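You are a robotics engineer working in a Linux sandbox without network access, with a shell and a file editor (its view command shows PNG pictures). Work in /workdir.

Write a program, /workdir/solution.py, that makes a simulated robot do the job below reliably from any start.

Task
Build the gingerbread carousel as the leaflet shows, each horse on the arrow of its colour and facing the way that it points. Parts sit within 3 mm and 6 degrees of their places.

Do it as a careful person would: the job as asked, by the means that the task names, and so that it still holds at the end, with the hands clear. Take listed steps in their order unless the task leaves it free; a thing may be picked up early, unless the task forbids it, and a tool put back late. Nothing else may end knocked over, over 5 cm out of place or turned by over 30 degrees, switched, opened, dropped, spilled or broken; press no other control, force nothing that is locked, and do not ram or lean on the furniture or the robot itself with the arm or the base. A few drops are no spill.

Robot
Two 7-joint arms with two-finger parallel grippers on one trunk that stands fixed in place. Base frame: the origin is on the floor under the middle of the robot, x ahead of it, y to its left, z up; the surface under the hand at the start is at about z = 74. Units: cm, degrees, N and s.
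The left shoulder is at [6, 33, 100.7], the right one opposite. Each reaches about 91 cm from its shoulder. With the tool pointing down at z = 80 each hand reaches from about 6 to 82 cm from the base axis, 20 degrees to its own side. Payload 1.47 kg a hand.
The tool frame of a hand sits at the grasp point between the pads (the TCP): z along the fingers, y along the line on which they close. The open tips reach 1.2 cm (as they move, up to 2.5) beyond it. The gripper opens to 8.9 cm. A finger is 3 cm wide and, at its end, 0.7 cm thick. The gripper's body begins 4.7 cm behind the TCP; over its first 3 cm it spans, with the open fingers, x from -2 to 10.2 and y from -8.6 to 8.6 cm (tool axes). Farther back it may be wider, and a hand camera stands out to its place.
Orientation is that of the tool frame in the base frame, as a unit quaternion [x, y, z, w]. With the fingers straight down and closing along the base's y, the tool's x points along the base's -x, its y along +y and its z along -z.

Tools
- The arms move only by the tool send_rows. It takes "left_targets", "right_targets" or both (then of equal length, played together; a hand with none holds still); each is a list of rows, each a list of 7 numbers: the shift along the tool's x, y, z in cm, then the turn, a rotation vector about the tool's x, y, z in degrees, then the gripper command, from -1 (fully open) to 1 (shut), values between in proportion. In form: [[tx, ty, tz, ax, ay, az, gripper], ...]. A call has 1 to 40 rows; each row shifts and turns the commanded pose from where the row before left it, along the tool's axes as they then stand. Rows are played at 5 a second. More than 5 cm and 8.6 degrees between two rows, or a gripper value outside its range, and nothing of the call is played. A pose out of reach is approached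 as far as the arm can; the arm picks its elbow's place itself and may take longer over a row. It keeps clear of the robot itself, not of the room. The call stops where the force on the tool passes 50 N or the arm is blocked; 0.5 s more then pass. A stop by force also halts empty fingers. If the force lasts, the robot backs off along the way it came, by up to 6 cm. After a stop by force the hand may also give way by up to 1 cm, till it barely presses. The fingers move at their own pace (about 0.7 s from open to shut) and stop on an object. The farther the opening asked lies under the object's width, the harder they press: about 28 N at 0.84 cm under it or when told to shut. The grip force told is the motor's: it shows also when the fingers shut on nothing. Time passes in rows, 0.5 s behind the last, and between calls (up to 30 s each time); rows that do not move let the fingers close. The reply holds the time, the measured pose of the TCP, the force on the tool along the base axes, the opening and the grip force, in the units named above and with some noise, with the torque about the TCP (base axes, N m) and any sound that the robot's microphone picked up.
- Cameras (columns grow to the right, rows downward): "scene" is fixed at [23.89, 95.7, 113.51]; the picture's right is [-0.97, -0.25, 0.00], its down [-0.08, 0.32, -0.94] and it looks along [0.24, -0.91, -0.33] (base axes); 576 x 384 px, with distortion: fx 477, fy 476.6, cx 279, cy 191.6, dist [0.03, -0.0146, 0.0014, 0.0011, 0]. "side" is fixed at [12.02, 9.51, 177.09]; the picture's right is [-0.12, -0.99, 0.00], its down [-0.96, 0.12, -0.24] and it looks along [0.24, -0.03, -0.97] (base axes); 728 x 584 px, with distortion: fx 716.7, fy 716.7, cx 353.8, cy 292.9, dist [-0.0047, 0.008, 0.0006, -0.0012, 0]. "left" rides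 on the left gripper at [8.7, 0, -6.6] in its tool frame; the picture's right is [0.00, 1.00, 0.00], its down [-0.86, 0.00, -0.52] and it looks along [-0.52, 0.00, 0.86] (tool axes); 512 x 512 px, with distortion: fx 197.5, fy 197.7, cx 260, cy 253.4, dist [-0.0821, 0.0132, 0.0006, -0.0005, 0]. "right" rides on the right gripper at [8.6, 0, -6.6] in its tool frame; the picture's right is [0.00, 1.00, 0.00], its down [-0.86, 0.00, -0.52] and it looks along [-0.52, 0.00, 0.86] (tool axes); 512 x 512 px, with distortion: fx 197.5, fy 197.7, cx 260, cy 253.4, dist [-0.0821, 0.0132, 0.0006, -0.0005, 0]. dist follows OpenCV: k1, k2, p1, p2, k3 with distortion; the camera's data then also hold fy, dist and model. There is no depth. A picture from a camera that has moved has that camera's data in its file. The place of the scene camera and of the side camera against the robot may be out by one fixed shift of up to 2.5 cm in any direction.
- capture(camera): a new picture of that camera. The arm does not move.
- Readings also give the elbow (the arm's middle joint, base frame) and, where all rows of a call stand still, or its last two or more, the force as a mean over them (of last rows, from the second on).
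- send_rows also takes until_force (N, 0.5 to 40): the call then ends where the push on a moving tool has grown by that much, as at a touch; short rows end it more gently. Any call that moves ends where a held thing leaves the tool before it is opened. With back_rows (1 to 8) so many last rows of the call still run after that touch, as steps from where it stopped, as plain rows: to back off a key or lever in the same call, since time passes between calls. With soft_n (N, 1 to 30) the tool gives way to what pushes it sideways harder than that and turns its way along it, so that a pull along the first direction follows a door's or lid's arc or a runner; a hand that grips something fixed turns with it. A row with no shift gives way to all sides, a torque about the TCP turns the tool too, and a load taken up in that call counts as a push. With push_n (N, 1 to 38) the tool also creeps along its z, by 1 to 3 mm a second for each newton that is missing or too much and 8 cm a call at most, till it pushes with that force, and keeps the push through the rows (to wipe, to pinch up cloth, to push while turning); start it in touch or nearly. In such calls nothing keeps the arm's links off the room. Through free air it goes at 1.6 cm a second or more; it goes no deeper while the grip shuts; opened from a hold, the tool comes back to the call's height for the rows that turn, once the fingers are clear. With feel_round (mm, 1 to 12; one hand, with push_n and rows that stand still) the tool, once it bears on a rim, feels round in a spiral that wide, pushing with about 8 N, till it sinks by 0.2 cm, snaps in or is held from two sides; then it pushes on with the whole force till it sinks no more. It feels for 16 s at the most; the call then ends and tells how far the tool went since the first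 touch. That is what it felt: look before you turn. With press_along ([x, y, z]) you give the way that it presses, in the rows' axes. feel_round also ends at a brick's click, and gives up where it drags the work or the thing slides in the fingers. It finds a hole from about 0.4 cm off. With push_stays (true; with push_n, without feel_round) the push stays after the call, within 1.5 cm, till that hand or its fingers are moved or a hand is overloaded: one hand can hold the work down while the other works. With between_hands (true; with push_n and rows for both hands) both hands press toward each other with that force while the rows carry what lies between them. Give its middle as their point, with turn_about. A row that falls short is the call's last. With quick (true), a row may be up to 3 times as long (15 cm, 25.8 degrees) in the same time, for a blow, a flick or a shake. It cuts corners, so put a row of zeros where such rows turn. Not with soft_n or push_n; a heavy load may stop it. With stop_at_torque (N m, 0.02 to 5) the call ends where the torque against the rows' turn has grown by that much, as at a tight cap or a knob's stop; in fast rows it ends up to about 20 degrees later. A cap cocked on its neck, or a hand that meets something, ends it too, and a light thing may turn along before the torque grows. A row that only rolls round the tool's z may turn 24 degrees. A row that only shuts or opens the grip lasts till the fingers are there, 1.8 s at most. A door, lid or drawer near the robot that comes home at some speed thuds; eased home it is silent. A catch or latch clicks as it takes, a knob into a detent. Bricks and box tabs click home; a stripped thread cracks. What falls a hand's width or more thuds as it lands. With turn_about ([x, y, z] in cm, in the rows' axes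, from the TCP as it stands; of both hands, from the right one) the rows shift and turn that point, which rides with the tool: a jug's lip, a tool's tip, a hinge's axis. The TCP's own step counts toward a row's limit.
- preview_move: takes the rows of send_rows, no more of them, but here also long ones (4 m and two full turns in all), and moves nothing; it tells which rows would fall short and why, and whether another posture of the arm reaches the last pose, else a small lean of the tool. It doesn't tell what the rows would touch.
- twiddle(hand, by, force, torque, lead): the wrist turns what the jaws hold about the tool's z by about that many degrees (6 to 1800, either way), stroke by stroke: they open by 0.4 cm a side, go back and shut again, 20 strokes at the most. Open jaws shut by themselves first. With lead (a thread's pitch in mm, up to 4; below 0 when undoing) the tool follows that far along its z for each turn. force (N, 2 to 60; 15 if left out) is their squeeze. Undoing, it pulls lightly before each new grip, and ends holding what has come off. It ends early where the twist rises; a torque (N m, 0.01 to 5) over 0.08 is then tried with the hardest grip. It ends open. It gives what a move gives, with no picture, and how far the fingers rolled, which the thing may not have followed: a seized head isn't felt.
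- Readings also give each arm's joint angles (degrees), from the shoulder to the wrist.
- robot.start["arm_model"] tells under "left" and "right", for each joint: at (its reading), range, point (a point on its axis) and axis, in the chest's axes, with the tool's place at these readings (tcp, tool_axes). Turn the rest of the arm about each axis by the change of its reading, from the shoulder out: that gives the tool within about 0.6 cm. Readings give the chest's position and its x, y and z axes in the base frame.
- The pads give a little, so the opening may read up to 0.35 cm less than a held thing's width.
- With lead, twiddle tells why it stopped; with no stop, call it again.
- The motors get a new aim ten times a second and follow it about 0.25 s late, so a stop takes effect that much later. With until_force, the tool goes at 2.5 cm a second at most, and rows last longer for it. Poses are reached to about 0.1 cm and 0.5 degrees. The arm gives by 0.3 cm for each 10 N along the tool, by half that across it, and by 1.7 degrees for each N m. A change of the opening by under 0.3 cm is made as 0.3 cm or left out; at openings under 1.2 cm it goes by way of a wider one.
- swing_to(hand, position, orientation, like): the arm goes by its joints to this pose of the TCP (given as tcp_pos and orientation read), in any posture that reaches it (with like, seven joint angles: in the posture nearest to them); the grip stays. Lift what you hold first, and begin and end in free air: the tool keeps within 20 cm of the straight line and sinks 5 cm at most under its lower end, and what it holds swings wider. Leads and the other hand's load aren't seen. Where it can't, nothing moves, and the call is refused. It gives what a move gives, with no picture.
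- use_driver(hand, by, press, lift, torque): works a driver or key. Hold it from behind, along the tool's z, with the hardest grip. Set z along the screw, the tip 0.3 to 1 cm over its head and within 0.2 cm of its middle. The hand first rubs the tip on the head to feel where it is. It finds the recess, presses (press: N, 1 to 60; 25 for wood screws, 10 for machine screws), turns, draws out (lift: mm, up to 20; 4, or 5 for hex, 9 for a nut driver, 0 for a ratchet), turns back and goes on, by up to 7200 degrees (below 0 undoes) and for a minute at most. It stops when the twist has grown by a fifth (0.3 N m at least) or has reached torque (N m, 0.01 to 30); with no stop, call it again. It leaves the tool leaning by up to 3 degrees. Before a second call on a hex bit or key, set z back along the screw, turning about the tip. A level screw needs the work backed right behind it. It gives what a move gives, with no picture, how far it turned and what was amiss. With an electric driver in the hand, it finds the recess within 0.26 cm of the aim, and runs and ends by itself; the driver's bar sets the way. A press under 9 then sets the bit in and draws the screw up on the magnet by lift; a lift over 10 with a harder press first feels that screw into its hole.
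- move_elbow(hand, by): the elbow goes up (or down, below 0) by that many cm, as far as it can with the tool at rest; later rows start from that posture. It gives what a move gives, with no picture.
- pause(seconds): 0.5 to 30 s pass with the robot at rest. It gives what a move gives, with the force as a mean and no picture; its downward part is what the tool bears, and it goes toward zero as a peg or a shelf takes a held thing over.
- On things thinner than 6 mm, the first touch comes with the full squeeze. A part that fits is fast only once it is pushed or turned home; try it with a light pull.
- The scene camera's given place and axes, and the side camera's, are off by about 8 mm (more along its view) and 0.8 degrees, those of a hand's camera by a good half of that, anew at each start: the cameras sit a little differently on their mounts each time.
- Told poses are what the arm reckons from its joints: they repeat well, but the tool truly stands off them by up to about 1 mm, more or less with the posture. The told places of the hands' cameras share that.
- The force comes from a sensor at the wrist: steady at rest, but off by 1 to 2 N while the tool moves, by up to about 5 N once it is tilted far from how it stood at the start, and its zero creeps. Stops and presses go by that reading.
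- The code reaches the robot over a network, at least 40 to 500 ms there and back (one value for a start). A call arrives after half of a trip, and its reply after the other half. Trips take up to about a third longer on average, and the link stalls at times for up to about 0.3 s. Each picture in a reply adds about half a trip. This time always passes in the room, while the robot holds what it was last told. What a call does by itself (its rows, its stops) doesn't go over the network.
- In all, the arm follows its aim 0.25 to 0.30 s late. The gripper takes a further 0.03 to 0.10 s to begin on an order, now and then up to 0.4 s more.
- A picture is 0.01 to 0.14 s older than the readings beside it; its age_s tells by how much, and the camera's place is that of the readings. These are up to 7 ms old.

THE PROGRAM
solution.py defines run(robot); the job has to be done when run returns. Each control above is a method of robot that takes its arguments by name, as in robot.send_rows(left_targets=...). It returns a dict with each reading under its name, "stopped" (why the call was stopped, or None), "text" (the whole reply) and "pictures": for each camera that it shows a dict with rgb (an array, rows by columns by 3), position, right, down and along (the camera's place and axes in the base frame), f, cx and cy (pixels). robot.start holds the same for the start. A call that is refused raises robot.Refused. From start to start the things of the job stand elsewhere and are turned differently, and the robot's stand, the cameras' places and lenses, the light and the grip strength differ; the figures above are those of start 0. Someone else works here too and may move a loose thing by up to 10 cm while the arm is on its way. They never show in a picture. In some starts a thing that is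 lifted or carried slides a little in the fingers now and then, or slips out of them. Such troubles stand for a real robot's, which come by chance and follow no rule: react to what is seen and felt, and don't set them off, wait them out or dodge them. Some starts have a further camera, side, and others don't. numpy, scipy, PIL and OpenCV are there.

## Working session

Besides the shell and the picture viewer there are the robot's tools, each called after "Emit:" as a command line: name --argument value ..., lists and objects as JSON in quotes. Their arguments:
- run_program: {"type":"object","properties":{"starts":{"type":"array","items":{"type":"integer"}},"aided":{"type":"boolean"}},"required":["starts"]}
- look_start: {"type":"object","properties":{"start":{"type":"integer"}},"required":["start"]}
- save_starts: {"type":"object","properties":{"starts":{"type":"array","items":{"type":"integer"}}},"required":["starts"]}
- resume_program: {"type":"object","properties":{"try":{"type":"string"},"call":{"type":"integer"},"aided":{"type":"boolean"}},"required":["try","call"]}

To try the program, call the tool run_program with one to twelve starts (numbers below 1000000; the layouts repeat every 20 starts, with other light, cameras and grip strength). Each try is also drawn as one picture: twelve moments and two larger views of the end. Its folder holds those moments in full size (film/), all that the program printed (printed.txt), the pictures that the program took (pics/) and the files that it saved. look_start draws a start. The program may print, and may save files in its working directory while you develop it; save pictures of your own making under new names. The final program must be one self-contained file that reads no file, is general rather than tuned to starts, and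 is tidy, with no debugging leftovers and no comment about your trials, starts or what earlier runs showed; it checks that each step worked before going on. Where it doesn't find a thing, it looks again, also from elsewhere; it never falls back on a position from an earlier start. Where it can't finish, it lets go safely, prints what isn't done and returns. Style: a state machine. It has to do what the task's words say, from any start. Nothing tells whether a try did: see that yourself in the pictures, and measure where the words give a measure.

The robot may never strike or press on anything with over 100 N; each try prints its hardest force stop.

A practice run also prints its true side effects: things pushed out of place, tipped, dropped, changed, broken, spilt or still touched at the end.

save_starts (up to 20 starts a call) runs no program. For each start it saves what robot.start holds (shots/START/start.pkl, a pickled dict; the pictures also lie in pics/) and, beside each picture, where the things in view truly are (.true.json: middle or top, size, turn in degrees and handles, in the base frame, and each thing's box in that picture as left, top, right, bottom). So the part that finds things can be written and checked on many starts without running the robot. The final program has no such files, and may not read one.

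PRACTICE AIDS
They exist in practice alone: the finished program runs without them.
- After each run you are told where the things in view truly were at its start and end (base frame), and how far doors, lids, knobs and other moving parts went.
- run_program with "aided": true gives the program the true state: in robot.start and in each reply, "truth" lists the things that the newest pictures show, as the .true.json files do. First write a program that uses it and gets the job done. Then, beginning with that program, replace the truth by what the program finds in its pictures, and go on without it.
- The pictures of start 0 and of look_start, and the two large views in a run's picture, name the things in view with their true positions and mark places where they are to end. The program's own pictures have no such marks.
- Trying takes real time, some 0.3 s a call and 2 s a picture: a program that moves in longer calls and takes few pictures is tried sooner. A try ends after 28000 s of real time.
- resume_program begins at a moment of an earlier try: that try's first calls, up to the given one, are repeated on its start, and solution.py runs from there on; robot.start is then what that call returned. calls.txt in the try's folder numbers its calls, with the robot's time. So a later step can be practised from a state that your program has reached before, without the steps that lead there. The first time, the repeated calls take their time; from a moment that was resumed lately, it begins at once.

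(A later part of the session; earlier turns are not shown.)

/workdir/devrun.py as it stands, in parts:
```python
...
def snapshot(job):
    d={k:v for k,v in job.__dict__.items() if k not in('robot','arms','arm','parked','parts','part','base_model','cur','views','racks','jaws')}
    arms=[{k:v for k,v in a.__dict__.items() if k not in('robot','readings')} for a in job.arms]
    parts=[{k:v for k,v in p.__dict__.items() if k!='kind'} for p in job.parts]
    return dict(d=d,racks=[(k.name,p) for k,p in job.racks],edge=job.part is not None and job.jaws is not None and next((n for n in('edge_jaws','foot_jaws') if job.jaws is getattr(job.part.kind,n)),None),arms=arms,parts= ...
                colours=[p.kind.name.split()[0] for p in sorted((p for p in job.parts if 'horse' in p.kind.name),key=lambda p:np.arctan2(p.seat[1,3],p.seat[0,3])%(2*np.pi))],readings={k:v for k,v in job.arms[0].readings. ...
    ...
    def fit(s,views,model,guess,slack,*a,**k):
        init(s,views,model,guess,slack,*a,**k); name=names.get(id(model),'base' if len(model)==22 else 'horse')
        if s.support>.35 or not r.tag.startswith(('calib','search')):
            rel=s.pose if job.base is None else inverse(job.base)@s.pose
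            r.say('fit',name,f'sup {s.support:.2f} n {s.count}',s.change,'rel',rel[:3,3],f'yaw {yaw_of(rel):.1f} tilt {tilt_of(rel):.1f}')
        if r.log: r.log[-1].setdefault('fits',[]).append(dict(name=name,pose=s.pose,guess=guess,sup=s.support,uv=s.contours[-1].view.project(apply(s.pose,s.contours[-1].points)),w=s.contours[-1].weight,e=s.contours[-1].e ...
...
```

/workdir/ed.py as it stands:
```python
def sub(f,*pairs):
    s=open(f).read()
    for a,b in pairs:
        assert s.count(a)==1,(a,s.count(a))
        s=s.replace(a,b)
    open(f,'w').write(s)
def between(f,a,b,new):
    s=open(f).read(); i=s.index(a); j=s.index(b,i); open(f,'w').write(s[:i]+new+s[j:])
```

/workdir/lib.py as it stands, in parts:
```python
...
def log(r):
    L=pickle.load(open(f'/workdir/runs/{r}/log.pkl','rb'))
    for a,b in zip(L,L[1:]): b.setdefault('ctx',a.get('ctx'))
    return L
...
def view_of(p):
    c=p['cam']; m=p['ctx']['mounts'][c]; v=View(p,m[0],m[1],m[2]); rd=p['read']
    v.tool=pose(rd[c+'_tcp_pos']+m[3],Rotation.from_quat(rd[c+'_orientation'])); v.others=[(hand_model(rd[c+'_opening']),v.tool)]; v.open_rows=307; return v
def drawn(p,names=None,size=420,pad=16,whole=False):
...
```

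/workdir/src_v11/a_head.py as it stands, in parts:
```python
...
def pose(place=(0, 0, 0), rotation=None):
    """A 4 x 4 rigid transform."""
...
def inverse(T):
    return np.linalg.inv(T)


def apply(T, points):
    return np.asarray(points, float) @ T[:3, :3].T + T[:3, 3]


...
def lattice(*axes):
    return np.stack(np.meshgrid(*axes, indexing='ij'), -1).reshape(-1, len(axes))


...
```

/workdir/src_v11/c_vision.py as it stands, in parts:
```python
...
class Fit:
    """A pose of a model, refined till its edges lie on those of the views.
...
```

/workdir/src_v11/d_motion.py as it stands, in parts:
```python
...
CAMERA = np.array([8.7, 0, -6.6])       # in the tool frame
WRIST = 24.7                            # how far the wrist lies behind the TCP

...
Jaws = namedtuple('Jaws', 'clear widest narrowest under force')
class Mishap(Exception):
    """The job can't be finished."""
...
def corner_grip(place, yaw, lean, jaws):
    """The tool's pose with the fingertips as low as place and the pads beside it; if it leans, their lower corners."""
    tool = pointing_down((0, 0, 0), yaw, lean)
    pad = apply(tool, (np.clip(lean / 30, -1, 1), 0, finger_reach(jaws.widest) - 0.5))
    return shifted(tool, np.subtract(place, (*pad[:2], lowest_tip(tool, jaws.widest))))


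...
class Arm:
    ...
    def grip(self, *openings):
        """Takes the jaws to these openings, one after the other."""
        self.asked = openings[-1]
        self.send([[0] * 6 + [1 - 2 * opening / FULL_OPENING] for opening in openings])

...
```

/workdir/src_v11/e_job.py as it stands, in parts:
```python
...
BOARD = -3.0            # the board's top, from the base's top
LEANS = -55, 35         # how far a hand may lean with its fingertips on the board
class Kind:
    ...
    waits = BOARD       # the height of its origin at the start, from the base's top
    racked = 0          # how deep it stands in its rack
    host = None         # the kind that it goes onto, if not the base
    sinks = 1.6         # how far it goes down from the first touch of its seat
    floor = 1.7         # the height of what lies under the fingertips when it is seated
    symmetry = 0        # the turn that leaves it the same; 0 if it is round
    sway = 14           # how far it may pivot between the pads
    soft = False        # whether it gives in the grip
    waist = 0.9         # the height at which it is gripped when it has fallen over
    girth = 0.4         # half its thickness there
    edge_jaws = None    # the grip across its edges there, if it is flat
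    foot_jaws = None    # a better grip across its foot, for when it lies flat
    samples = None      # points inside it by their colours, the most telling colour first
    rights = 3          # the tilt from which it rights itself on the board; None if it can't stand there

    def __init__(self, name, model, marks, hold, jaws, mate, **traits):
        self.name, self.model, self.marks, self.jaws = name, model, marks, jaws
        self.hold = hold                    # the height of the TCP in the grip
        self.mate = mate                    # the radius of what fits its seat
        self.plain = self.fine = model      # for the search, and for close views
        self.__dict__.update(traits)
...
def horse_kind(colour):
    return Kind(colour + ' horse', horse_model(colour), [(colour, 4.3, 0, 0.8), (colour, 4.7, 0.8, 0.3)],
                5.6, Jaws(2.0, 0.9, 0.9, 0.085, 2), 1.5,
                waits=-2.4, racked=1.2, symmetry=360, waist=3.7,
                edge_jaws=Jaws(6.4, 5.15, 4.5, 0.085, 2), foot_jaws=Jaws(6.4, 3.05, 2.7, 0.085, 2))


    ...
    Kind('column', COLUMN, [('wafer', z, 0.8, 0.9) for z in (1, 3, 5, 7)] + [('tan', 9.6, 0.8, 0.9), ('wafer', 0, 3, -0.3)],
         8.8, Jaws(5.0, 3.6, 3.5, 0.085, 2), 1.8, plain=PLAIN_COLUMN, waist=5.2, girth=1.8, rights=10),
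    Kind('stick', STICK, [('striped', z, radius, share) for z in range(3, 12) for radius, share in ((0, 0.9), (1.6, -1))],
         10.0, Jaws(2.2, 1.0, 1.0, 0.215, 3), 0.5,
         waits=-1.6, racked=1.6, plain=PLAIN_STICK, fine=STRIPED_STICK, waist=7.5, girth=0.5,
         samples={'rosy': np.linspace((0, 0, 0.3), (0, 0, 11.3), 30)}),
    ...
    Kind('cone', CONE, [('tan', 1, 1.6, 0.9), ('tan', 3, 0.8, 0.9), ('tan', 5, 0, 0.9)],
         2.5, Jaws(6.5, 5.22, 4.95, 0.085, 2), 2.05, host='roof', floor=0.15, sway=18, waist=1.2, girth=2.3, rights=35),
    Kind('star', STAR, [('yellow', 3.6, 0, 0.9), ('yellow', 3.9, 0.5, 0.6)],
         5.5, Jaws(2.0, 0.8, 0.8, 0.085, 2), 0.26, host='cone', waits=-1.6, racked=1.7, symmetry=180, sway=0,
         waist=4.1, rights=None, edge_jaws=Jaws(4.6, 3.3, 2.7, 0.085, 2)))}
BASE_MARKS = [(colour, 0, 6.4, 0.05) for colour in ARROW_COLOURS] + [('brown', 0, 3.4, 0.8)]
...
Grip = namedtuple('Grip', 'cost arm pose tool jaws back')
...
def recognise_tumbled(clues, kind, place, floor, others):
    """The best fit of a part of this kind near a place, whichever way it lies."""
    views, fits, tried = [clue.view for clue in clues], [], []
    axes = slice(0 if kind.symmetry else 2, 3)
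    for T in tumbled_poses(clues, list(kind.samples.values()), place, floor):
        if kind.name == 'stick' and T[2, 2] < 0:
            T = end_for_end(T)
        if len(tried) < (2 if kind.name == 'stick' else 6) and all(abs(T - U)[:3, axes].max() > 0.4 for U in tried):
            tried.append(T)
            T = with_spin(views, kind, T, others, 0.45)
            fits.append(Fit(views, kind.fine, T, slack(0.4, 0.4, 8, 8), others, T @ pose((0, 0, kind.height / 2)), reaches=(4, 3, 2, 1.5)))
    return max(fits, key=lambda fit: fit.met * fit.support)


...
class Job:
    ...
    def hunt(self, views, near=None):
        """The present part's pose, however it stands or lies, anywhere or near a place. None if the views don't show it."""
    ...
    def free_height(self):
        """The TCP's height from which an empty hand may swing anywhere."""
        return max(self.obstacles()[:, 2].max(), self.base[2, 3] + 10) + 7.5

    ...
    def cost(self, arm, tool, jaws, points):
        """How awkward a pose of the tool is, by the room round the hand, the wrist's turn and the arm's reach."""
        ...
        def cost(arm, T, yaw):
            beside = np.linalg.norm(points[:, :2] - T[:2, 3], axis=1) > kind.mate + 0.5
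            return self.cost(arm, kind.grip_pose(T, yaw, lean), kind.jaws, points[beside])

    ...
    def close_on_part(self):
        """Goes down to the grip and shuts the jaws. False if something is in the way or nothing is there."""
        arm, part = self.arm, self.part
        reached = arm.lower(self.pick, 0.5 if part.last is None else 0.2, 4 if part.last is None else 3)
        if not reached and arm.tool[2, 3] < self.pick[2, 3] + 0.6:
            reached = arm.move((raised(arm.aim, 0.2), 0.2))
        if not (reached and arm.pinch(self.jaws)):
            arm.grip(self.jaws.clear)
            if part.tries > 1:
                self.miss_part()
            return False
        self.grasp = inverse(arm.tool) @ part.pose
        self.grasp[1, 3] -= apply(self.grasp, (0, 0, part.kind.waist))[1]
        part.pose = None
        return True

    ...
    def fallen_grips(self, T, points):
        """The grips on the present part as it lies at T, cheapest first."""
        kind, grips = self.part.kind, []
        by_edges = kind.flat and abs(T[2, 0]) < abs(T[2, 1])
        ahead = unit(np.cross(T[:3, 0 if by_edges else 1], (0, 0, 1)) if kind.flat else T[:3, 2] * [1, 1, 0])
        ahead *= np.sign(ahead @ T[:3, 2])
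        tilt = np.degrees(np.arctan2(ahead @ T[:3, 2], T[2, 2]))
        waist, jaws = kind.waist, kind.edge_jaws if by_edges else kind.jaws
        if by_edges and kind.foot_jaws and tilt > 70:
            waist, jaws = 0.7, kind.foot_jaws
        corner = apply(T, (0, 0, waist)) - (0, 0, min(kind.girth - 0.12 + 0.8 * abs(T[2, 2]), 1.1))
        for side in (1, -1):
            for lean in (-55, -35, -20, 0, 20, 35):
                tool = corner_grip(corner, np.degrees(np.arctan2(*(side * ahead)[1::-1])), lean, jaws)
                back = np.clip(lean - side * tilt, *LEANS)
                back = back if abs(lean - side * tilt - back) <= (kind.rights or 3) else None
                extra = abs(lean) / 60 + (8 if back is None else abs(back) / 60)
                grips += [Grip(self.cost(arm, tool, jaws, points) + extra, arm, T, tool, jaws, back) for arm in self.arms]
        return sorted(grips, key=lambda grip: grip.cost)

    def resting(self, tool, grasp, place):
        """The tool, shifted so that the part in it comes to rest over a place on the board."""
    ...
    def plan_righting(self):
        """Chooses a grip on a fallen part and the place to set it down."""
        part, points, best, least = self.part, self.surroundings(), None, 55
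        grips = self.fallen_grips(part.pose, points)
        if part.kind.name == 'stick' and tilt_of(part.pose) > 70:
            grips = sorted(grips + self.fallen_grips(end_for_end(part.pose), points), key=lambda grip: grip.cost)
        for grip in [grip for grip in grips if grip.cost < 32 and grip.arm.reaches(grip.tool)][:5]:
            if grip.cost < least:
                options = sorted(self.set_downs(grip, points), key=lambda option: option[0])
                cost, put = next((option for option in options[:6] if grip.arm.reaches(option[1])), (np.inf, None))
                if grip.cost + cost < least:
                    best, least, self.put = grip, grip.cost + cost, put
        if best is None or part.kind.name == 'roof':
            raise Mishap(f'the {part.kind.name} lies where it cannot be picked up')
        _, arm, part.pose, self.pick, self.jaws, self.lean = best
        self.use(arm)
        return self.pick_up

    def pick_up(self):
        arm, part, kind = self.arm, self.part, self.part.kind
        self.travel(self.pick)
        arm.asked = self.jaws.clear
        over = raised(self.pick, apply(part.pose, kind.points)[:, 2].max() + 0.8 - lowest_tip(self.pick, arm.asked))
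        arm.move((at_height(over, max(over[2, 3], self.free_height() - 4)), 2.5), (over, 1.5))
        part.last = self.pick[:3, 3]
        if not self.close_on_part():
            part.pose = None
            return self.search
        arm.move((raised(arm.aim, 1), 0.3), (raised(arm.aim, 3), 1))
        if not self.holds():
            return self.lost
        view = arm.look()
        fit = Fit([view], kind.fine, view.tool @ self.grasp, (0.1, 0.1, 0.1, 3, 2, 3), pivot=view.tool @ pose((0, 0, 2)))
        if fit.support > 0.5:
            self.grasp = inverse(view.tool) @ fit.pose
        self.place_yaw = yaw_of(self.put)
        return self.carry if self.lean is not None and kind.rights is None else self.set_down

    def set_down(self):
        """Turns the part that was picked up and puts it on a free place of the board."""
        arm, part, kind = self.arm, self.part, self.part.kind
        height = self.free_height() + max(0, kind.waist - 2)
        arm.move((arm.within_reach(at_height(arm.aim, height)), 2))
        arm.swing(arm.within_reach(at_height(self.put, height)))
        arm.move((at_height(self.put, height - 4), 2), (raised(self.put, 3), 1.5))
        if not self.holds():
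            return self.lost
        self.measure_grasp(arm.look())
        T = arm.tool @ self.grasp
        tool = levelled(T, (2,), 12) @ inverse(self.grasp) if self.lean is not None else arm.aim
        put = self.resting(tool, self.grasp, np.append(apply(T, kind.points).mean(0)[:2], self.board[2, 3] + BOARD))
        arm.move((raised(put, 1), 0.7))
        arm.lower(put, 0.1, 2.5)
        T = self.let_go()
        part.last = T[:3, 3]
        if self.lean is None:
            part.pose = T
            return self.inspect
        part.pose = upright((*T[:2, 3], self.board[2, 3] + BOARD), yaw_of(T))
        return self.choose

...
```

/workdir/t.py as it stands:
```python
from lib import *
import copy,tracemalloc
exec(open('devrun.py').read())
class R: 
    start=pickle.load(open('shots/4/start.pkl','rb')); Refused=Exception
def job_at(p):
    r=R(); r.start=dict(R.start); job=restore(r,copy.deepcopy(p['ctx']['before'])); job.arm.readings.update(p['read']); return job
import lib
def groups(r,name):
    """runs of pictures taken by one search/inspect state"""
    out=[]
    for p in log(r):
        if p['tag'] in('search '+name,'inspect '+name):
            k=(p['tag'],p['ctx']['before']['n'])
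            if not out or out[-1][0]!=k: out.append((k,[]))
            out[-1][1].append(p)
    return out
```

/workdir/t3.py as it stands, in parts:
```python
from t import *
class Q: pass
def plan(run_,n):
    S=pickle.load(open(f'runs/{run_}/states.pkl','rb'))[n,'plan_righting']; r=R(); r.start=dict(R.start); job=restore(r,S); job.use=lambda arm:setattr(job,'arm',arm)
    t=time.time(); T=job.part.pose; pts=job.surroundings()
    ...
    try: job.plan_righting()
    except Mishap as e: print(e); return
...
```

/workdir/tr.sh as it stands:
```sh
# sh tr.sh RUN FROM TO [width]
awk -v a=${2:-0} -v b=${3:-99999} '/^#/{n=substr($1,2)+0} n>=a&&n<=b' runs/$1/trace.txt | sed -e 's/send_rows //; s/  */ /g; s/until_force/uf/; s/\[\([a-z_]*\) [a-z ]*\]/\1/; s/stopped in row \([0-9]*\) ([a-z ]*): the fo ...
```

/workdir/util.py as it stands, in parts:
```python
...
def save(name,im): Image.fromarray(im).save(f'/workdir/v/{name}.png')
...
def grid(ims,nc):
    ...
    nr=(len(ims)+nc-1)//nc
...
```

```bash
cd /workdir; sh tr.sh 034_start55 505 523 150 | grep -v "sup 0.[0-3]" | cut -c1-150; echo ...; sh tr.sh 034_start55 549 583 150 | grep -v "sup 0.[0-3]"; cat > e1.py <<'E'
from lib import *
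ims=[]
L=log('034_start55')
for p in L:
    if 507<p['n']<524 or 548<p['n']<584:
        ims.append(drawn(p,names=['gumdrop'],size=300,pad=40))
L=log('034_start57')
for p in L:
    if 226<p['n']<237: ims.append(drawn(p,names=['stick'],size=300,pad=60))
save('a',grid(ims,5))
E
python e1.py
```

```text
#505 t1062.9 pick_up right 17 {'uf': 3} [48.56, 13.79, 89.77] e(0.03 -0.01 0.05) F[0.3, 0.3, 0.2] o3.53 g0.0 
#506 t1063.9 pick_up right 1 [48.53, 13.76, 89.77] e(0.00 -0.04 0.05) F[0.1, 0.2, -0.2] o2.52 g5.6 
#507 t1065.9 pick_up right 7 [48.49, 13.73, 92.73] e(-0.04 -0.07 0.01) F[0.3, 0.2, -0.7] o2.52 g5.3 
== pick_up gumdrop -> set_down n 508 cpu 0.2 
#509 t1067.3 set_down right 3 [48.46, 13.79, 96.4] e(-0.07 -0.01 -0.00) F[-0.2, 0.0, -0.8] o2.52 g5.4 
#510 t1070.3 set_down swing_to right 0 [39.54, -16.11, 96.43] e(-8.99 -29.91 0.03) F[-0.4, 0.3, -0.7] o2.52 g4.9 
#511 t1073.1 set_down right 11 [39.56, -16.08, 81.27] e(-0.02 -0.02 -0.03) F[-0.4, 0.2, -0.6] o2.52 g5.5 
 fit gumdrop sup 0.40 n 97 [ 0.097 -0.07 0.056 -0.088 0.134 0.843 -0.035] rel [ -4.498 -29.88 0.03 ] yaw 131.4 tilt 0.1
#513 t1074.8 set_down right 4 [39.57, -16.08, 79.24] e(0.01 0.00 -0.06) F[0.0, 0.3, -0.3] o2.52 g5.7 
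#514 t1076.9 set_down right 11 {'uf': 2.5} [39.62, -16.07, 78.69] e(0.06 0.01 0.39) F[-0.3, 0.3, -0.3] o2.47 g5.3 STOP7 
#515 t1078.3 set_down right 5 {'uf': 2.5} [39.55, -16.15, 78.61] e(-0.01 -0.07 0.31) F[-0.3, 0.2, -0.6] o2.45 g4.6 STOP4 
#516 t1079.3 set_down right 1 [39.57, -16.15, 78.61] e(0.02 0.00 0.00) F[-0.4, 0.1, -0.4] o3.48 g0.0 
#517 t1080.7 set_down right 4 [39.6, -16.08, 82.06] e(0.05 0.07 0.05) F[-0.3, 0.2, -0.7] o3.48 g0.1 
== set_down gumdrop -> choose n 517 cpu 0.3 mid [ 39.217 -16.173 76.587] axis [0. 0. 1.] y [-0.736 -0.677 0. ]
#518 t1082.6 choose right 6 [39.55, -16.18, 96.48] e(0.00 -0.03 0.08) F[-0.5, 0.3, -0.8] o3.48 g0.1 
#519 t1084.3 choose swing_to right 0 [35.06, -28.23, 108.4] e(-4.49 -12.08 12.00) F[-0.5, 0.2, -0.4] o3.48 g0.0 
== choose gumdrop -> approach n 519 cpu 0.2 gumdrop left 298 343 lean 0
#520 t1087.0 approach swing_to left 0 [36.01, -10.03, 96.29] e(0.96 -65.89 -12.04) F[0.0, -0.6, 0.5] o3.53 g0.0 
 fit gumdrop sup 0.42 n 36 [ 0.006 0.15 0. 0. 0. -0.143 0.007] rel [ -5.174 -30.334 -3. ] yaw 131.2 tilt 0.0
#522 t1090.2 approach left 11 [38.64, -16.53, 81.15] e(0.04 0.05 0.03) F[0.1, -0.7, 0.4] o3.53 g0.0 
== approach gumdrop -> choose n 523 cpu 0.5 
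== choose gumdrop -> search n 523 cpu 0.0 
...
#550 t1157.2 set_down right 9 [37.89, -16.83, 96.43] e(-0.07 -0.03 0.03) F[-0.6, 0.2, -0.9] o2.23 g3.1 
#551 t1159.8 set_down swing_to right 0 [40.09, -23.68, 96.51] e(2.13 -6.88 0.11) F[-0.5, 0.3, -0.3] o2.23 g2.7 
#552 t1162.6 set_down right 11 [40.07, -23.76, 81.54] e(-0.02 -0.02 0.06) F[-0.6, 0.0, -0.1] o2.23 g2.7 
 fit gumdrop sup 0.57 n 65 [ 0.01 -0.03 0.071 0.003 0.132 0.148 0.038] rel [ -4.466 -37.464 1.302] yaw 42.7 tilt 17.1
 fit gumdrop sup 0.50 n 65 [-0.007 0.034 -0.001 -0.022 -0.163 -0.11 -0.046] rel [ -4.422 -37.531 1.079] yaw 42.9 tilt 16.8
#554 t1164.3 set_down right 4 [39.84, -23.75, 79.5] e(0.02 0.01 0.02) F[-0.5, 0.1, -0.1] o2.23 g2.8 
#555 t1167.2 set_down right 11 {'uf': 2.5} [39.83, -23.7, 78.5] e(0.01 0.06 0.02) F[-0.7, 0.1, -0.4] o2.23 g2.9 
#556 t1168.2 set_down right 1 [39.83, -23.7, 78.51] e(0.01 0.06 0.03) F[-0.7, 0.0, -0.1] o3.48 g0.0 
#557 t1170.5 set_down right 5 [39.84, -23.71, 82.62] e(0.02 0.05 -0.03) F[-0.3, 0.0, 0.0] o3.48 g0.1 
== set_down gumdrop -> choose n 557 cpu 0.2 mid [ 39.236 -23.684 76.587] axis [0. 0. 1.] y [-0.697 0.717 0. ]
== choose gumdrop -> approach n 557 cpu 0.2 gumdrop right 374 44 lean 0
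#558 t1172.5 approach right 6 [39.84, -23.75, 96.36] e(0.02 0.01 -0.04) F[-0.8, 0.3, 0.1] o3.48 g0.1 
#559 t1174.3 approach swing_to right 0 [32.56, -25.47, 96.36] e(-7.26 -1.71 -0.04) F[-0.6, 0.4, -0.4] o3.48 g0.1 
 fit gumdrop sup 0.76 n 37 [-0.045 -0.082 0. 0. 0. 0.21 0.002] rel [ -4.633 -37.557 -3. ] yaw 43.1 tilt 0.0
#561 t1177.5 approach right 11 [39.23, -23.86, 81.13] e(-0.08 -0.03 -0.11) F[-0.6, 0.2, -0.4] o3.48 g0.2 
 fit gumdrop sup 0.68 n 84 [-0.007 0.009 -0.001 0. 0. 0.644 -0.025] rel [ -4.645 -37.556 -3.001] yaw 43.7 tilt 0.0
 fit gumdrop sup 0.70 n 121 [-0.02 0.017 -0.02 0. 0. 2.961 -0.019] rel [ -4.66 -37.558 -3.02 ] yaw 46.1 tilt 0.0
== approach gumdrop -> take n 562 cpu 0.7 
#563 t1182.0 take right 17 {'uf': 3} [39.35, -23.79, 78.21] e(0.07 0.05 0.03) F[-0.7, 0.2, -0.6] o3.48 g0.1 
#564 t1183.0 take right 1 [39.35, -23.79, 78.22] e(0.07 0.05 0.04) F[-0.5, 0.2, -0.4] o2.45 g3.4 
== take gumdrop -> carry n 564 cpu 0.0 grasp [-0.084 0.002 2.788] tilt 0.2
#565 t1190.2 carry right 33 [51.01, 14.06, 93.8] e(0.05 0.01 0.01) F[-0.4, -0.1, -0.3] o2.45 g2.7 
#566 t1191.2 carry right 2 {'uf': 3} [51.0, 14.03, 93.8] e(0.04 -0.02 0.01) F[-0.5, 0.2, -0.4] o2.45 g2.7 
== carry gumdrop -> line_up n 566 cpu 0.0 
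 fit gumdrop sup 0.55 n 101 [-0.005 -0.043 0.038 -0.219 -0.025 -0.021 -0.025] rel [ 7.811 0.001 12.622] yaw 75.7 tilt 0.4
 fit gumdrop sup 0.53 n 101 [-0.009 -0.044 -0.055 -0.205 -0.022 -0.046 -0.026] rel [ 7.807 -0.001 12.615] yaw 75.8 tilt 0.3
 fit gumdrop sup 0.55 n 101 [-0.041 -0.048 -0.027 -0.214 -0.072 -0.138 -0.019] rel [ 7.78 -0.02 12.587] yaw 75.8 tilt 0.4
 fit roof sup 0.88 n 820 [ 0.072 0.009 -0.058 -0.093 -0.093 2.296 0.002] rel [0.049 0. 7.942] yaw 2.2 tilt 0.1
 fit stick sup 0.58 n 59 [-0.097 0.228 0.002 0. 0. -0.012 -0.001] rel [ 7.778 -0.249 -1.643] yaw 151.2 tilt 0.1
== line_up gumdrop -> enter n 567 cpu 0.7 grasp [-0.127 -0.041 2.761] tilt 0.4
#568 t1194.0 enter right 7 {'uf': 2.5} [51.11, 14.08, 91.73] e(0.02 -0.01 0.01) m(0.03 -0.03 0.51) F[-0.4, 0.1, -0.6] o2.45 g2.9 
#569 t1195.2 enter right 3 {'uf': 2.5} [51.17, 14.1, 91.5] e(0.09 -0.00 -0.00) m(0.07 0.01 0.28) F[-0.5, -0.2, -0.6] o2.45 g2.9 
#570 t1196.2 enter right 2 {'uf': 2.5} [51.06, 14.05, 91.51] e(0.04 -0.05 -0.01) m(-0.04 -0.04 0.29) F[-0.5, 0.2, -0.5] o2.45 g2.7 
#571 t1197.2 enter right 2 {'uf': 2.5} [51.07, 14.05, 91.52] e(0.03 -0.07 -0.01) m(-0.03 -0.04 0.30) F[-0.3, 0.0, -0.6] o2.45 g2.9 
#572 t1199.7 enter right 14 {'uf': 2.5} [51.07, 14.11, 91.13] e(0.03 -0.01 0.50) m(-0.03 0.02 -0.09) F[-0.5, 0.2, 0.5] o2.4 g3.4 STOP9 
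#573 t1201.3 enter right 9 {'uf': 2.5} [51.09, 14.15, 91.12] e(0.05 0.03 0.49) m(-0.01 0.06 -0.10) F[-0.6, 0.3, 0.8] o2.4 g4.5 STOP5 
 fit gumdrop sup 0.63 n 88 [-0.006 -0.012 -0.081 -0.052 -0.039 -0.056 0.001] rel [ 7.765 -0.182 9.988] yaw 73.6 tilt 0.2
 fit gumdrop sup 0.63 n 88 [-0.006 -0.012 -0.081 -0.052 -0.039 -0.056 0.001] rel [ 7.765 -0.182 9.988] yaw 73.6 tilt 0.2
 fit gumdrop sup 0.58 n 88 [-0.047 -0.011 -0.033 -0.078 -0.106 -0.169 0.005] rel [ 7.734 -0.211 9.94 ] yaw 73.7 tilt 0.2
== enter gumdrop -> back_out n 574 cpu 0.6 miss [-0.046 0.035 -0.064] grasp [-0.177 -0.049 2.728] tilt 0.5
#575 t1203.3 back_out right 4 [51.1, 14.08, 92.38] e(0.01 -0.07 -0.00) F[-0.9, 0.0, -0.6] o2.4 g3.6 
== back_out gumdrop -> enter n 575 cpu 0.0 
#576 t1204.3 enter right 2 [51.02, 14.14, 92.38] e(-0.02 -0.06 -0.00) m(-0.12 0.03 1.20) F[-0.5, 0.0, -0.6] o2.4 g3.9 
#577 t1205.7 enter right 4 {'uf': 2.5} [51.0, 14.17, 91.61] e(-0.04 -0.03 -0.07) m(-0.11 0.04 0.42) F[-0.4, 0.2, -0.3] o2.4 g4.0 
#578 t1206.9 enter right 3 {'uf': 2.5} [51.01, 14.18, 91.52] e(-0.04 -0.05 -0.04) m(-0.10 0.05 0.33) F[-0.6, 0.1, -0.5] o2.4 g3.7 
#579 t1209.6 enter right 15 {'uf': 2.5} [51.08, 14.24, 91.11] e(0.03 0.01 0.48) m(-0.03 0.11 -0.08) F[-0.4, 0.1, 0.7] o2.35 g4.0 STOP11 
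#580 t1211.3 enter right 8 {'uf': 2.5} [51.03, 14.22, 91.0] e(-0.02 -0.01 0.37) m(-0.08 0.09 -0.19) F[-0.6, 0.0, -0.6] o2.16 g20.3 STOP5 
 fit gumdrop sup 0.68 n 64 [-0.007 0.062 -0.063 -0.04 0.008 -0.174 0.001] rel [ 7.712 -0.197 9.882] yaw 73.9 tilt 0.2
 fit gumdrop sup 0.68 n 64 [-0.007 0.062 -0.063 -0.04 0.008 -0.174 0.001] rel [ 7.712 -0.197 9.882] yaw 73.9 tilt 0.2
 fit gumdrop sup 0.70 n 65 [-0.043 0.059 -0.029 -0.029 -0.048 -0.156 0.007] rel [ 7.681 -0.219 9.849] yaw 73.9 tilt 0.3
== enter gumdrop -> back_out n 581 cpu 0.5 miss [-0.099 0.024 -0.155] grasp [-0.221 0.012 2.698] tilt 0.5
#582 t1213.3 back_out right 4 [51.06, 14.21, 92.36] e(0.03 -0.01 0.01) F[-0.4, -0.2, -0.5] o2.23 g0.0 ['heard: thud']
== back_out gumdrop -> lost n 583 cpu 0.2 
```

View /workdir/v/a.png

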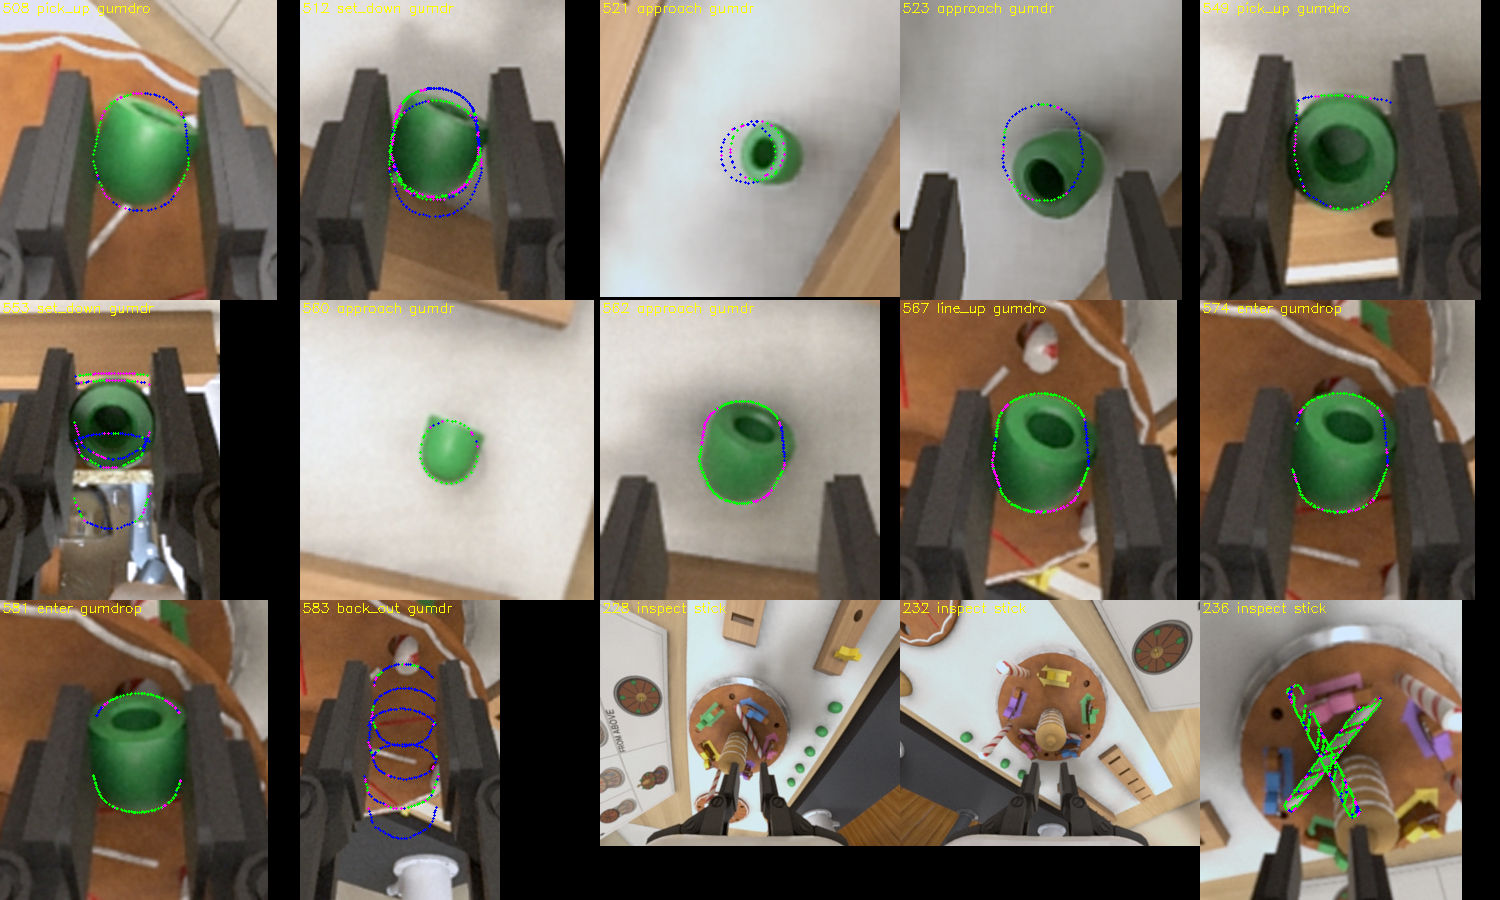

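```bash
cd /workdir; cat t2.py | head -40; cat > e2.py <<'E'
from t import *
for r in ('034_start56','034_start65'):
    for k,P in groups(r,'column')[:2]:
        job=job_at(P[0]); views=[view_of(p) for p in P[:3]]
        init=Fit.__init__
        def f(s,*a,**k):
            init(s,*a,**k); print('   ',apply(s.pose,(0,0,5.4)).round(1),s.pose[:3,2].round(2),f'{s.met:.0f} {s.support:.2f}',s.change.round(1))
        Fit.__init__=f
        print(r,k); T=job.hunt(views); Fit.__init__=init
E
python e2.py
```

```text
from t import *
C=pickle.load(open(sys.argv[2] if len(sys.argv)>2 else 'sticks.pkl','rb'))
rt=recognise_tumbled; tp=tumbled_poses
def rec(clues,kind,place,floor,others):
    t=time.time(); f=rt(clues,kind,place,floor,others); print('   at',place.round(1),f'sup {f.support:.2f} met {f.met:.0f} mid',apply(f.pose,(0,0,kind.height/2)).round(1),'axis',f.pose[:3,2].round(2),f.pose[:3,1].round(1),f'{time.time()-t:.1f}s'); return f
TB=[]
def tps(*a):
    P=tp(*a); TB.append(f'tumbled {apply(P[0],(0,0,5.8)).round(1)} {P[0][:3,2].round(2)}'); return P
lib.recognise_tumbled=rec; lib.tumbled_poses=tps
for k in eval(sys.argv[1]):
    ps=C[k][:3]; job=job_at(ps[0]); V=[view_of(p) for p in ps]; print(k); job.hunt(V)
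034_start56 ('search column', 164)
    [35.5 16.9 80.9] [-0.  0.  1.] 586 0.81 [ 0.2 -0.1  0.3 -0.5 -1.3 -2.3 -0. ]
    [35.5 16.9 79.9] [ 0.01  0.   -1.  ] 641 0.66 [ 0.3  0.  -0.4 -0.9  1.7 -0.9 -0. ]
    [37.1 14.3 79.1] [-0.43  0.63  0.64] 126 0.19 [ 0.   0.1  0.4 -1.2 -6.5  0.4  0.1]
    [36.2 13.8 79.1] [ 0.16 -0.7  -0.7 ] 160 0.19 [ 0.3  0.5 -0.2 -8.5  1.8  7.1 -0. ]
    [32.8 18.1 86.2] [ 0.8  -0.37 -0.47] 211 0.15 [ 0.1  0.2  0.4 -4.   0.5 -5.1 -0. ]
    [33.2 15.8 88.2] [-0.51 -0.21  0.83] 170 0.17 [-0.3 -0.2  0.1 -4.7 -2.3  2.7 -0. ]
034_start56 ('inspect column', 170)
    [35.5 16.8 80.9] [-0. -0.  1.] 796 0.86 [ 0.2 -0.   0.3 -0.3 -1.5 -0.5 -0. ]
    [35.5 16.8 79.9] [ 0.  0. -1.] 977 0.75 [ 0.1 -0.  -0.2 -1.1 -0.4  0.3 -0. ]
    [37.1 15.4 87.2] [-0.45  0.41 -0.79] 220 0.17 [ 0.2 -0.1 -0.1  1.6  1.8 -0.7 -0. ]
    [33.6 16.1 87.6] [ 0.53  0.21 -0.82] 219 0.17 [ 0.  -0.1  0.1  1.8 -0.5 -3.8 -0. ]
    [35.9 18.4 86.2] [-0.04 -0.47 -0.88] 222 0.17 [-0.  -0.3 -0.2  2.  -1.5 -0.7 -0. ]
    [37.1 14.9 80.6] [-0.43  0.5   0.75] 177 0.20 [-0.1 -0.1  0.2  6.2 -1.5  8.3  0. ]
034_start65 ('search column', 166)
    [60.9 15.  76.7] [-0.07  0.99  0.1 ] 55 0.15 [  0.5   0.3   0.    6.6   0.1 -10.1  -0. ]
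    [60.2 19.5 78. ] [ 0.59  0.39 -0.71] 60 0.17 [ 0.7  0.9  0.6 -3.9  3.9 -0.4  0. ]
    [58.8 18.4 79.5] [-0.63 -0.47  0.62] 36 0.11 [ -0.2  -0.3   0.2 -12.3   5.4  -1.6   0. ]
    [60.2 16.2 78.2] [-0.53  0.63  0.57] 30 0.10 [ 0.2  0.1 -0.1 -2.6 -5.7  0.9  0. ]
    [59.6 12.8 76.9] [ 0.27 -0.93 -0.24] 39 0.13 [ 0.  -0.2  0.4 -0.1  1.2 -2.1  0. ]
    [58.6 18.1 79.6] [-0.75  0.16  0.64] 22 0.13 [ 0.5  0.3 -0.4  3.9  1.9  1.2 -0. ]
    [39.9 19.9 80.9] [ 0. -0.  1.] 590 0.76 [ 0.2  0.   0.3 -0.6 -1.4  0.6 -0. ]
    [39.8 19.9 79.9] [-0.02  0.   -1.  ] 643 0.62 [ 0.3 -0.  -0.4 -0.1  0.1  0.2 -0. ]
    [40.1 21.8 87.6] [-0.06 -0.52 -0.85] 219 0.18 [  0.   -0.2   0.3  -0.1   0.6 -11.9  -0. ]
    [41.1 17.6 80.9] [-0.34  0.52  0.79] 150 0.21 [-0.2  0.5  0.5  1.7  1.  -2.9  0. ]
    [42.1 18.4 88.4] [ 0.49 -0.32  0.81] 147 0.16 [ 0.2 -0.  -0.1 -2.3 -1.8  5.  -0. ]
    [42.2 17.8 79.8] [ 0.5  -0.43 -0.75] 142 0.16 [-0.   0.1 -0.4  1.1 -3.1  4.1  0. ]
034_start65 ('inspect column', 172)
    [39.9 19.9 80.9] [ 0. -0.  1.] 812 0.85 [ 0.2  0.   0.2 -0.6 -1.7 -3.  -0. ]
    [39.9 19.9 79.9] [-0.  0. -1.] 970 0.71 [ 0.2 -0.  -0.4 -0.1  1.7  0.7 -0. ]
    [38.3 19.3 86.4] [ 0.5   0.27 -0.82] 184 0.14 [-0.2 -0.2  0.1 -0.3 -1.2  3.8  0. ]
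    [37.5 18.8 88. ] [-0.49 -0.29  0.82] 114 0.13 [ 0.4 -0.1  0.1 -1.4 -2.8 -0.5 -0. ]
    [38.5 21.6 87.5] [ 0.4  -0.46 -0.79] 275 0.15 [-0.  -0.2  0.   3.  -2.2 -7.6 -0. ]
    [41.5 18.7 85.3] [-0.48  0.3  -0.82] 174 0.14 [ 0.1 -0.2 -0.   2.6 -0.4 -5.1 -0. ]
```

```bash
cd /workdir; cat ed.py; cat > e3.py <<'E'
from ed import *
f='src/e_job.py'
sub(f,
("    waist = 0.9         # the height at which it is gripped when it has fallen over\n","    waists = 0.9,       # the heights at which it may be gripped when it has fallen over\n"),
("    foot_jaws = None    # a better grip across its foot, for when it lies flat\n",""),
("""                waits=-2.4, racked=1.2, symmetry=360, waist=3.7,
                edge_jaws=Jaws(6.4, 5.15, 4.5, 0.085, 2), foot_jaws=Jaws(6.4, 3.05, 2.7, 0.085, 2))""",
"""                waits=-2.4, racked=1.2, symmetry=360, waists=[4.0], edge_jaws=Jaws(6.4, 5.15, 4.5, 0.085, 2))"""),
("waist=5.2, girth=1.8","waists=[5.6], girth=1.8"),
("waist=7.5, girth=0.5","waists=[7.5, 10.8], girth=0.5"),
("waist=1.2, girth=2.3","waists=[1.2], girth=2.3"),
("waist=4.1, rights=None","waists=[4.1], rights=None"),
("    waists = 0.9,  ","    waists = [0.9] "),
("    return max(fits, key=lambda fit: fit.met * fit.support)","    return max(fits, key=lambda fit: fit.met * fit.support ** 3)"),
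("""        self.grasp[1, 3] -= apply(self.grasp, (0, 0, part.kind.waist))[1]
""","""        between_pads = apply(inverse(self.grasp), (0, 0, 1.5)) * [0, 0, 1]
        self.grasp[1, 3] -= apply(self.grasp, between_pads)[1]
"""),
("""        height = self.free_height() + max(0, kind.waist - 2)
""","""        height = self.free_height() + max(0, self.put[2, 3] - self.board[2, 3] - BOARD - 3.3)
"""),
)
between(f,"        waist, jaws = kind.waist, kind.edge_jaws if by_edges else kind.jaws\n","        return sorted(grips, key=lambda grip: grip.cost)\n\n    def resting",
'''        jaws, under = kind.edge_jaws if by_edges else kind.jaws, min(kind.girth - 0.12 + 0.8 * abs(T[2, 2]), 1.1)
        for waist, side, lean in lattice(kind.waists, (1, -1), (-55, -35, -20, 0, 20, 35)):
            tool = corner_grip(apply(T, (0, 0, waist)) - (0, 0, under), np.degrees(np.arctan2(*(side * ahead)[1::-1])), lean, jaws)
            back = np.clip(lean - side * tilt, *LEANS)
            back = back if abs(lean - side * tilt - back) <= (kind.rights or 3) else None
            extra = abs(lean) / 60 + (8 if back is None else abs(back) / 60)
            if apply(inverse(tool) @ T, kind.points)[:, 2].min() > PALM:
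                grips += [Grip(self.cost(arm, tool, jaws, points) + extra, arm, T, tool, jaws, back) for arm in self.arms]
''')
sub('src/d_motion.py',("WRIST = 24.7 ","PALM = -4.2                             # how far back along the tool's z a held part may reach\nWRIST = 24.7 "))
E
python e3.py; grep -n "waist" src/*.py; sed -n '/def fallen_grips/,/def resting/p' src/e_job.py; sed -i "s/for n in('edge_jaws','foot_jaws')/for n in('edge_jaws',)/" devrun.py
sed -i '$d' t3.py; cat > e4.py <<'E'
from t3 import *
for a in [(54,78),(55,148),(55,185),(57,236),(58,119),(64,76)]: plan(f'034_start{a[0]}',a[1])
E
python e4.py
```

```text
def sub(f,*pairs):
    s=open(f).read()
    for a,b in pairs:
        assert s.count(a)==1,(a,s.count(a))
        s=s.replace(a,b)
    open(f,'w').write(s)
def between(f,a,b,new):
    s=open(f).read(); i=s.index(a); j=s.index(b,i); open(f,'w').write(s[:i]+new+s[j:])
src/e_job.py:18:    waists = [0.9]      # the heights at which it may be gripped when it has fallen over
src/e_job.py:47:                waits=-2.4, racked=1.2, symmetry=360, waists=[4.0], edge_jaws=Jaws(6.4, 5.15, 4.5, 0.085, 2))
src/e_job.py:52:         8.8, Jaws(5.0, 3.6, 3.5, 0.085, 2), 1.8, plain=PLAIN_COLUMN, waists=[5.6], girth=1.8, rights=10),
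src/e_job.py:55:         waits=-1.6, racked=1.6, plain=PLAIN_STICK, fine=STRIPED_STICK, waists=[7.5, 10.8], girth=0.5,
src/e_job.py:62:         2.5, Jaws(6.5, 5.22, 4.95, 0.085, 2), 2.05, host='roof', floor=0.15, sway=18, waists=[1.2], girth=2.3, rights=35),
src/e_job.py:65:         waists=[4.1], rights=None, edge_jaws=Jaws(4.6, 3.3, 2.7, 0.085, 2)))}
src/e_job.py:702:        for waist, side, lean in lattice(kind.waists, (1, -1), (-55, -35, -20, 0, 20, 35)):
src/e_job.py:703:            tool = corner_grip(apply(T, (0, 0, waist)) - (0, 0, under), np.degrees(np.arctan2(*(side * ahead)[1::-1])), lean, jaws)
    def fallen_grips(self, T, points):
        """The grips on the present part as it lies at T, cheapest first."""
        kind, grips = self.part.kind, []
        by_edges = kind.flat and abs(T[2, 0]) < abs(T[2, 1])
        ahead = unit(np.cross(T[:3, 0 if by_edges else 1], (0, 0, 1)) if kind.flat else T[:3, 2] * [1, 1, 0])
        ahead *= np.sign(ahead @ T[:3, 2])
        tilt = np.degrees(np.arctan2(ahead @ T[:3, 2], T[2, 2]))
        jaws, under = kind.edge_jaws if by_edges else kind.jaws, min(kind.girth - 0.12 + 0.8 * abs(T[2, 2]), 1.1)
        for waist, side, lean in lattice(kind.waists, (1, -1), (-55, -35, -20, 0, 20, 35)):
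            tool = corner_grip(apply(T, (0, 0, waist)) - (0, 0, under), np.degrees(np.arctan2(*(side * ahead)[1::-1])), lean, jaws)
            back = np.clip(lean - side * tilt, *LEANS)
            back = back if abs(lean - side * tilt - back) <= (kind.rights or 3) else None
            extra = abs(lean) / 60 + (8 if back is None else abs(back) / 60)
            if apply(inverse(tool) @ T, kind.points)[:, 2].min() > PALM:
                grips += [Grip(self.cost(arm, tool, jaws, points) + extra, arm, T, tool, jaws, back) for arm in self.arms]
        return sorted(grips, key=lambda grip: grip.cost)

    def resting(self, tool, grasp, place):
034_start54 78 yellow horse [49.7 -7.  76.7] [ 0.86  0.22 -0.46] base [42.7  7.7]
  -> left [50.5 -6.7 77.8] y19 p-0 put [50.4 23.4 78. ] y120 p-0 None 5.15 3s
034_start55 148 pink horse [42.1  9.6 78.9] [ 0.72 -0.69  0.  ] base [43.1 13.9]
     2.1 left -44 35 -55 True
     2.5 right -44 35 -55 True
     49.5 right 136 -55 35 True
  -> left [42.9  8.8 81.2] y-44 p35 put [47.1 31.  79.6] y-60 p-55 -54.999975113379676 5.15 2s
034_start55 185 pink horse [32.2 51.8 75.9] [ 0.82 -0.57  0.  ] base [43.1 13.9]
     28.0 left 145 -55 35 True
     35.4 left -35 35 -55 True
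     37.3 right 145 -55 35 False
  -> left [33.  51.2 77.8] y-35 p-0 put [25.7 49.9 78.1] y60 p-0 None 5.15 10s
034_start57 236 stick [43.2 -0.3 79. ] [-0.63  0.78  0.  ] base [43.5  3.7]
     51.6 right 129 35 -55 True
     52.9 right -51 -55 35 True
     53.6 left -51 -55 35 True
the stick lies where it cannot be picked up
034_start58 119 pink horse [44.3 -9.4 77.7] [ 0.69 -0.72  0.  ] base [43.3 12.4]
     13.3 right 134 -55 35 True
     18.6 right -46 35 -55 True
     23.6 left -46 35 -55 False
  -> right [ 45.5 -10.6  79.9] y134 p-55 put [ 40.8 -12.6  80.3] y-0 p35 34.99996360789312 5.15 1s
034_start64 76 yellow horse [56.1 -8.4 76.8] [-0.53  0.8   0.29] base [53.7  2.9]
     34.7 right 122 20 -53 True
     35.5 right 122 35 -38 True
     37.3 left 122 20 -53 True
the yellow horse lies where it cannot be picked up
```

```bash
cd /workdir; cat > e3.py <<'E'
from ed import *
f='src/e_job.py'
sub(f,("waists=[5.6], girth=1.8","waists=[5.2], girth=1.8"),
("""        if best is None or part.kind.name == 'roof':
            raise Mishap(f'the {part.kind.name} lies where it cannot be picked up')
""","""        if best is None or part.kind.name == 'roof':
            return self.put_off
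"""),
("""    def pick_up(self):
""","""    def put_off(self):
        \"\"\"Lets the other parts of the same step go first, since they may be what is in the way.\"\"\"
        part = self.part
        others = [other for other in self.parts if other.kind.height == part.kind.height and other.last is None and not other.placed]
        if not others:
            raise Mishap(f'the {part.kind.name} lies where it cannot be picked up')
        self.parts.remove(part)
        self.parts.insert(self.parts.index(others[-1]) + 1, part)
        part.last, part.pose = apply(part.pose, (0, 0, part.kind.height / 2)), None
        return self.choose

    def pick_up(self):
"""))
E
python e3.py; cp extra.py hook_drop.py; cat > extra.py <<'E'
def STOP(job,r,state): return sum(p.placed for p in job.parts)>=3 and state==job.choose
E
sh mk.sh 034_start55 148 plan_righting; sed -n 148,149p runs/034_start55/calls.txt | cut -c1-100; head -3 runs/034_start55/calls.txt | cut -c1-100
```

```text
148 308.3 s capture
149 317.8 s send_rows
1 4.4 s swing_to
2 10.3 s swing_to
3 10.4 s capture
```

Emit:
resume_program --try "034_start55" --call 148

```text
start 55: the program ran to its end; ended at 400 s after 44 calls; force stops 0; side effects: none; picture: runs/035_start55/film.png
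truly, at the start (base frame, cm): gingerbread base middle [43.1, 13.9, 76.9], turned -89.0 degrees; pink gingerbread horse middle [46.7, -19.2, 79.0], turned -179.0 degrees; blue gingerbread horse middle [46.4, -3.6, 79.0], turned 1.0 degrees; green gingerbread horse middle [46.8, -24.4, 79.0], turned 1.0 degrees; yellow gingerbread horse middle [46.5, -8.8, 79.0], turned -179.0 degrees; purple gingerbread horse middle [46.6, -14.0, 79.0], turned 1.0 degrees; wafer column middle [28.3, 30.1, 80.8], turned -89.0 degrees; candy stick middle [32.0, -7.9, 82.6], turned -89.0 degrees; gumdrop middle [26.2, 24.0, 76.5], turned -89.0 degrees; candy stick middle [32.1, -12.5, 82.6], turned -89.0 degrees; gumdrop middle [26.3, 18.8, 76.5], turned -89.0 degrees; candy stick middle [32.2, -17.1, 82.6], turned -89.0 degrees; gumdrop middle [26.4, 13.6, 76.5], turned -89.0 degrees; candy stick middle [32.3, -21.7, 82.6], turned -89.0 degrees; gumdrop middle [26.5, 8.4, 76.5], turned -89.0 degrees; candy stick middle [32.4, -26.3, 82.6], turned -89.0 degrees
truly, at the end (base frame, cm): gingerbread base middle [43.1, 13.9, 76.9], turned -89.0 degrees; pink gingerbread horse middle [36.7, 13.8, 79.8], turned -89.0 degrees; blue gingerbread horse middle [46.4, -3.6, 79.0], turned 1.0 degrees; green gingerbread horse middle [46.8, -24.4, 79.0], turned 1.0 degrees; yellow gingerbread horse middle [48.2, 17.7, 79.8], turned 127.0 degrees; purple gingerbread horse middle [41.0, 19.9, 79.8], turned -161.0 degrees; wafer column middle [28.3, 30.1, 80.8], turned -89.0 degrees; candy stick middle [32.0, -7.9, 82.6], turned -89.0 degrees; gumdrop middle [26.2, 24.0, 76.5], turned -89.0 degrees; candy stick middle [32.1, -12.5, 82.6], turned -89.0 degrees; gumdrop middle [26.3, 18.8, 76.5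], turned -89.0 degrees; candy stick middle [32.2, -17.1, 82.6], turned -89.0 degrees; gumdrop middle [26.4, 13.6, 76.5], turned -89.0 degrees; candy stick middle [32.3, -21.7, 82.6], turned -89.0 degrees; gumdrop middle [26.5, 8.4, 76.5], turned -89.0 degrees; candy stick middle [32.4, -26.3, 82.6], turned -89.0 degrees
real 199 s
```

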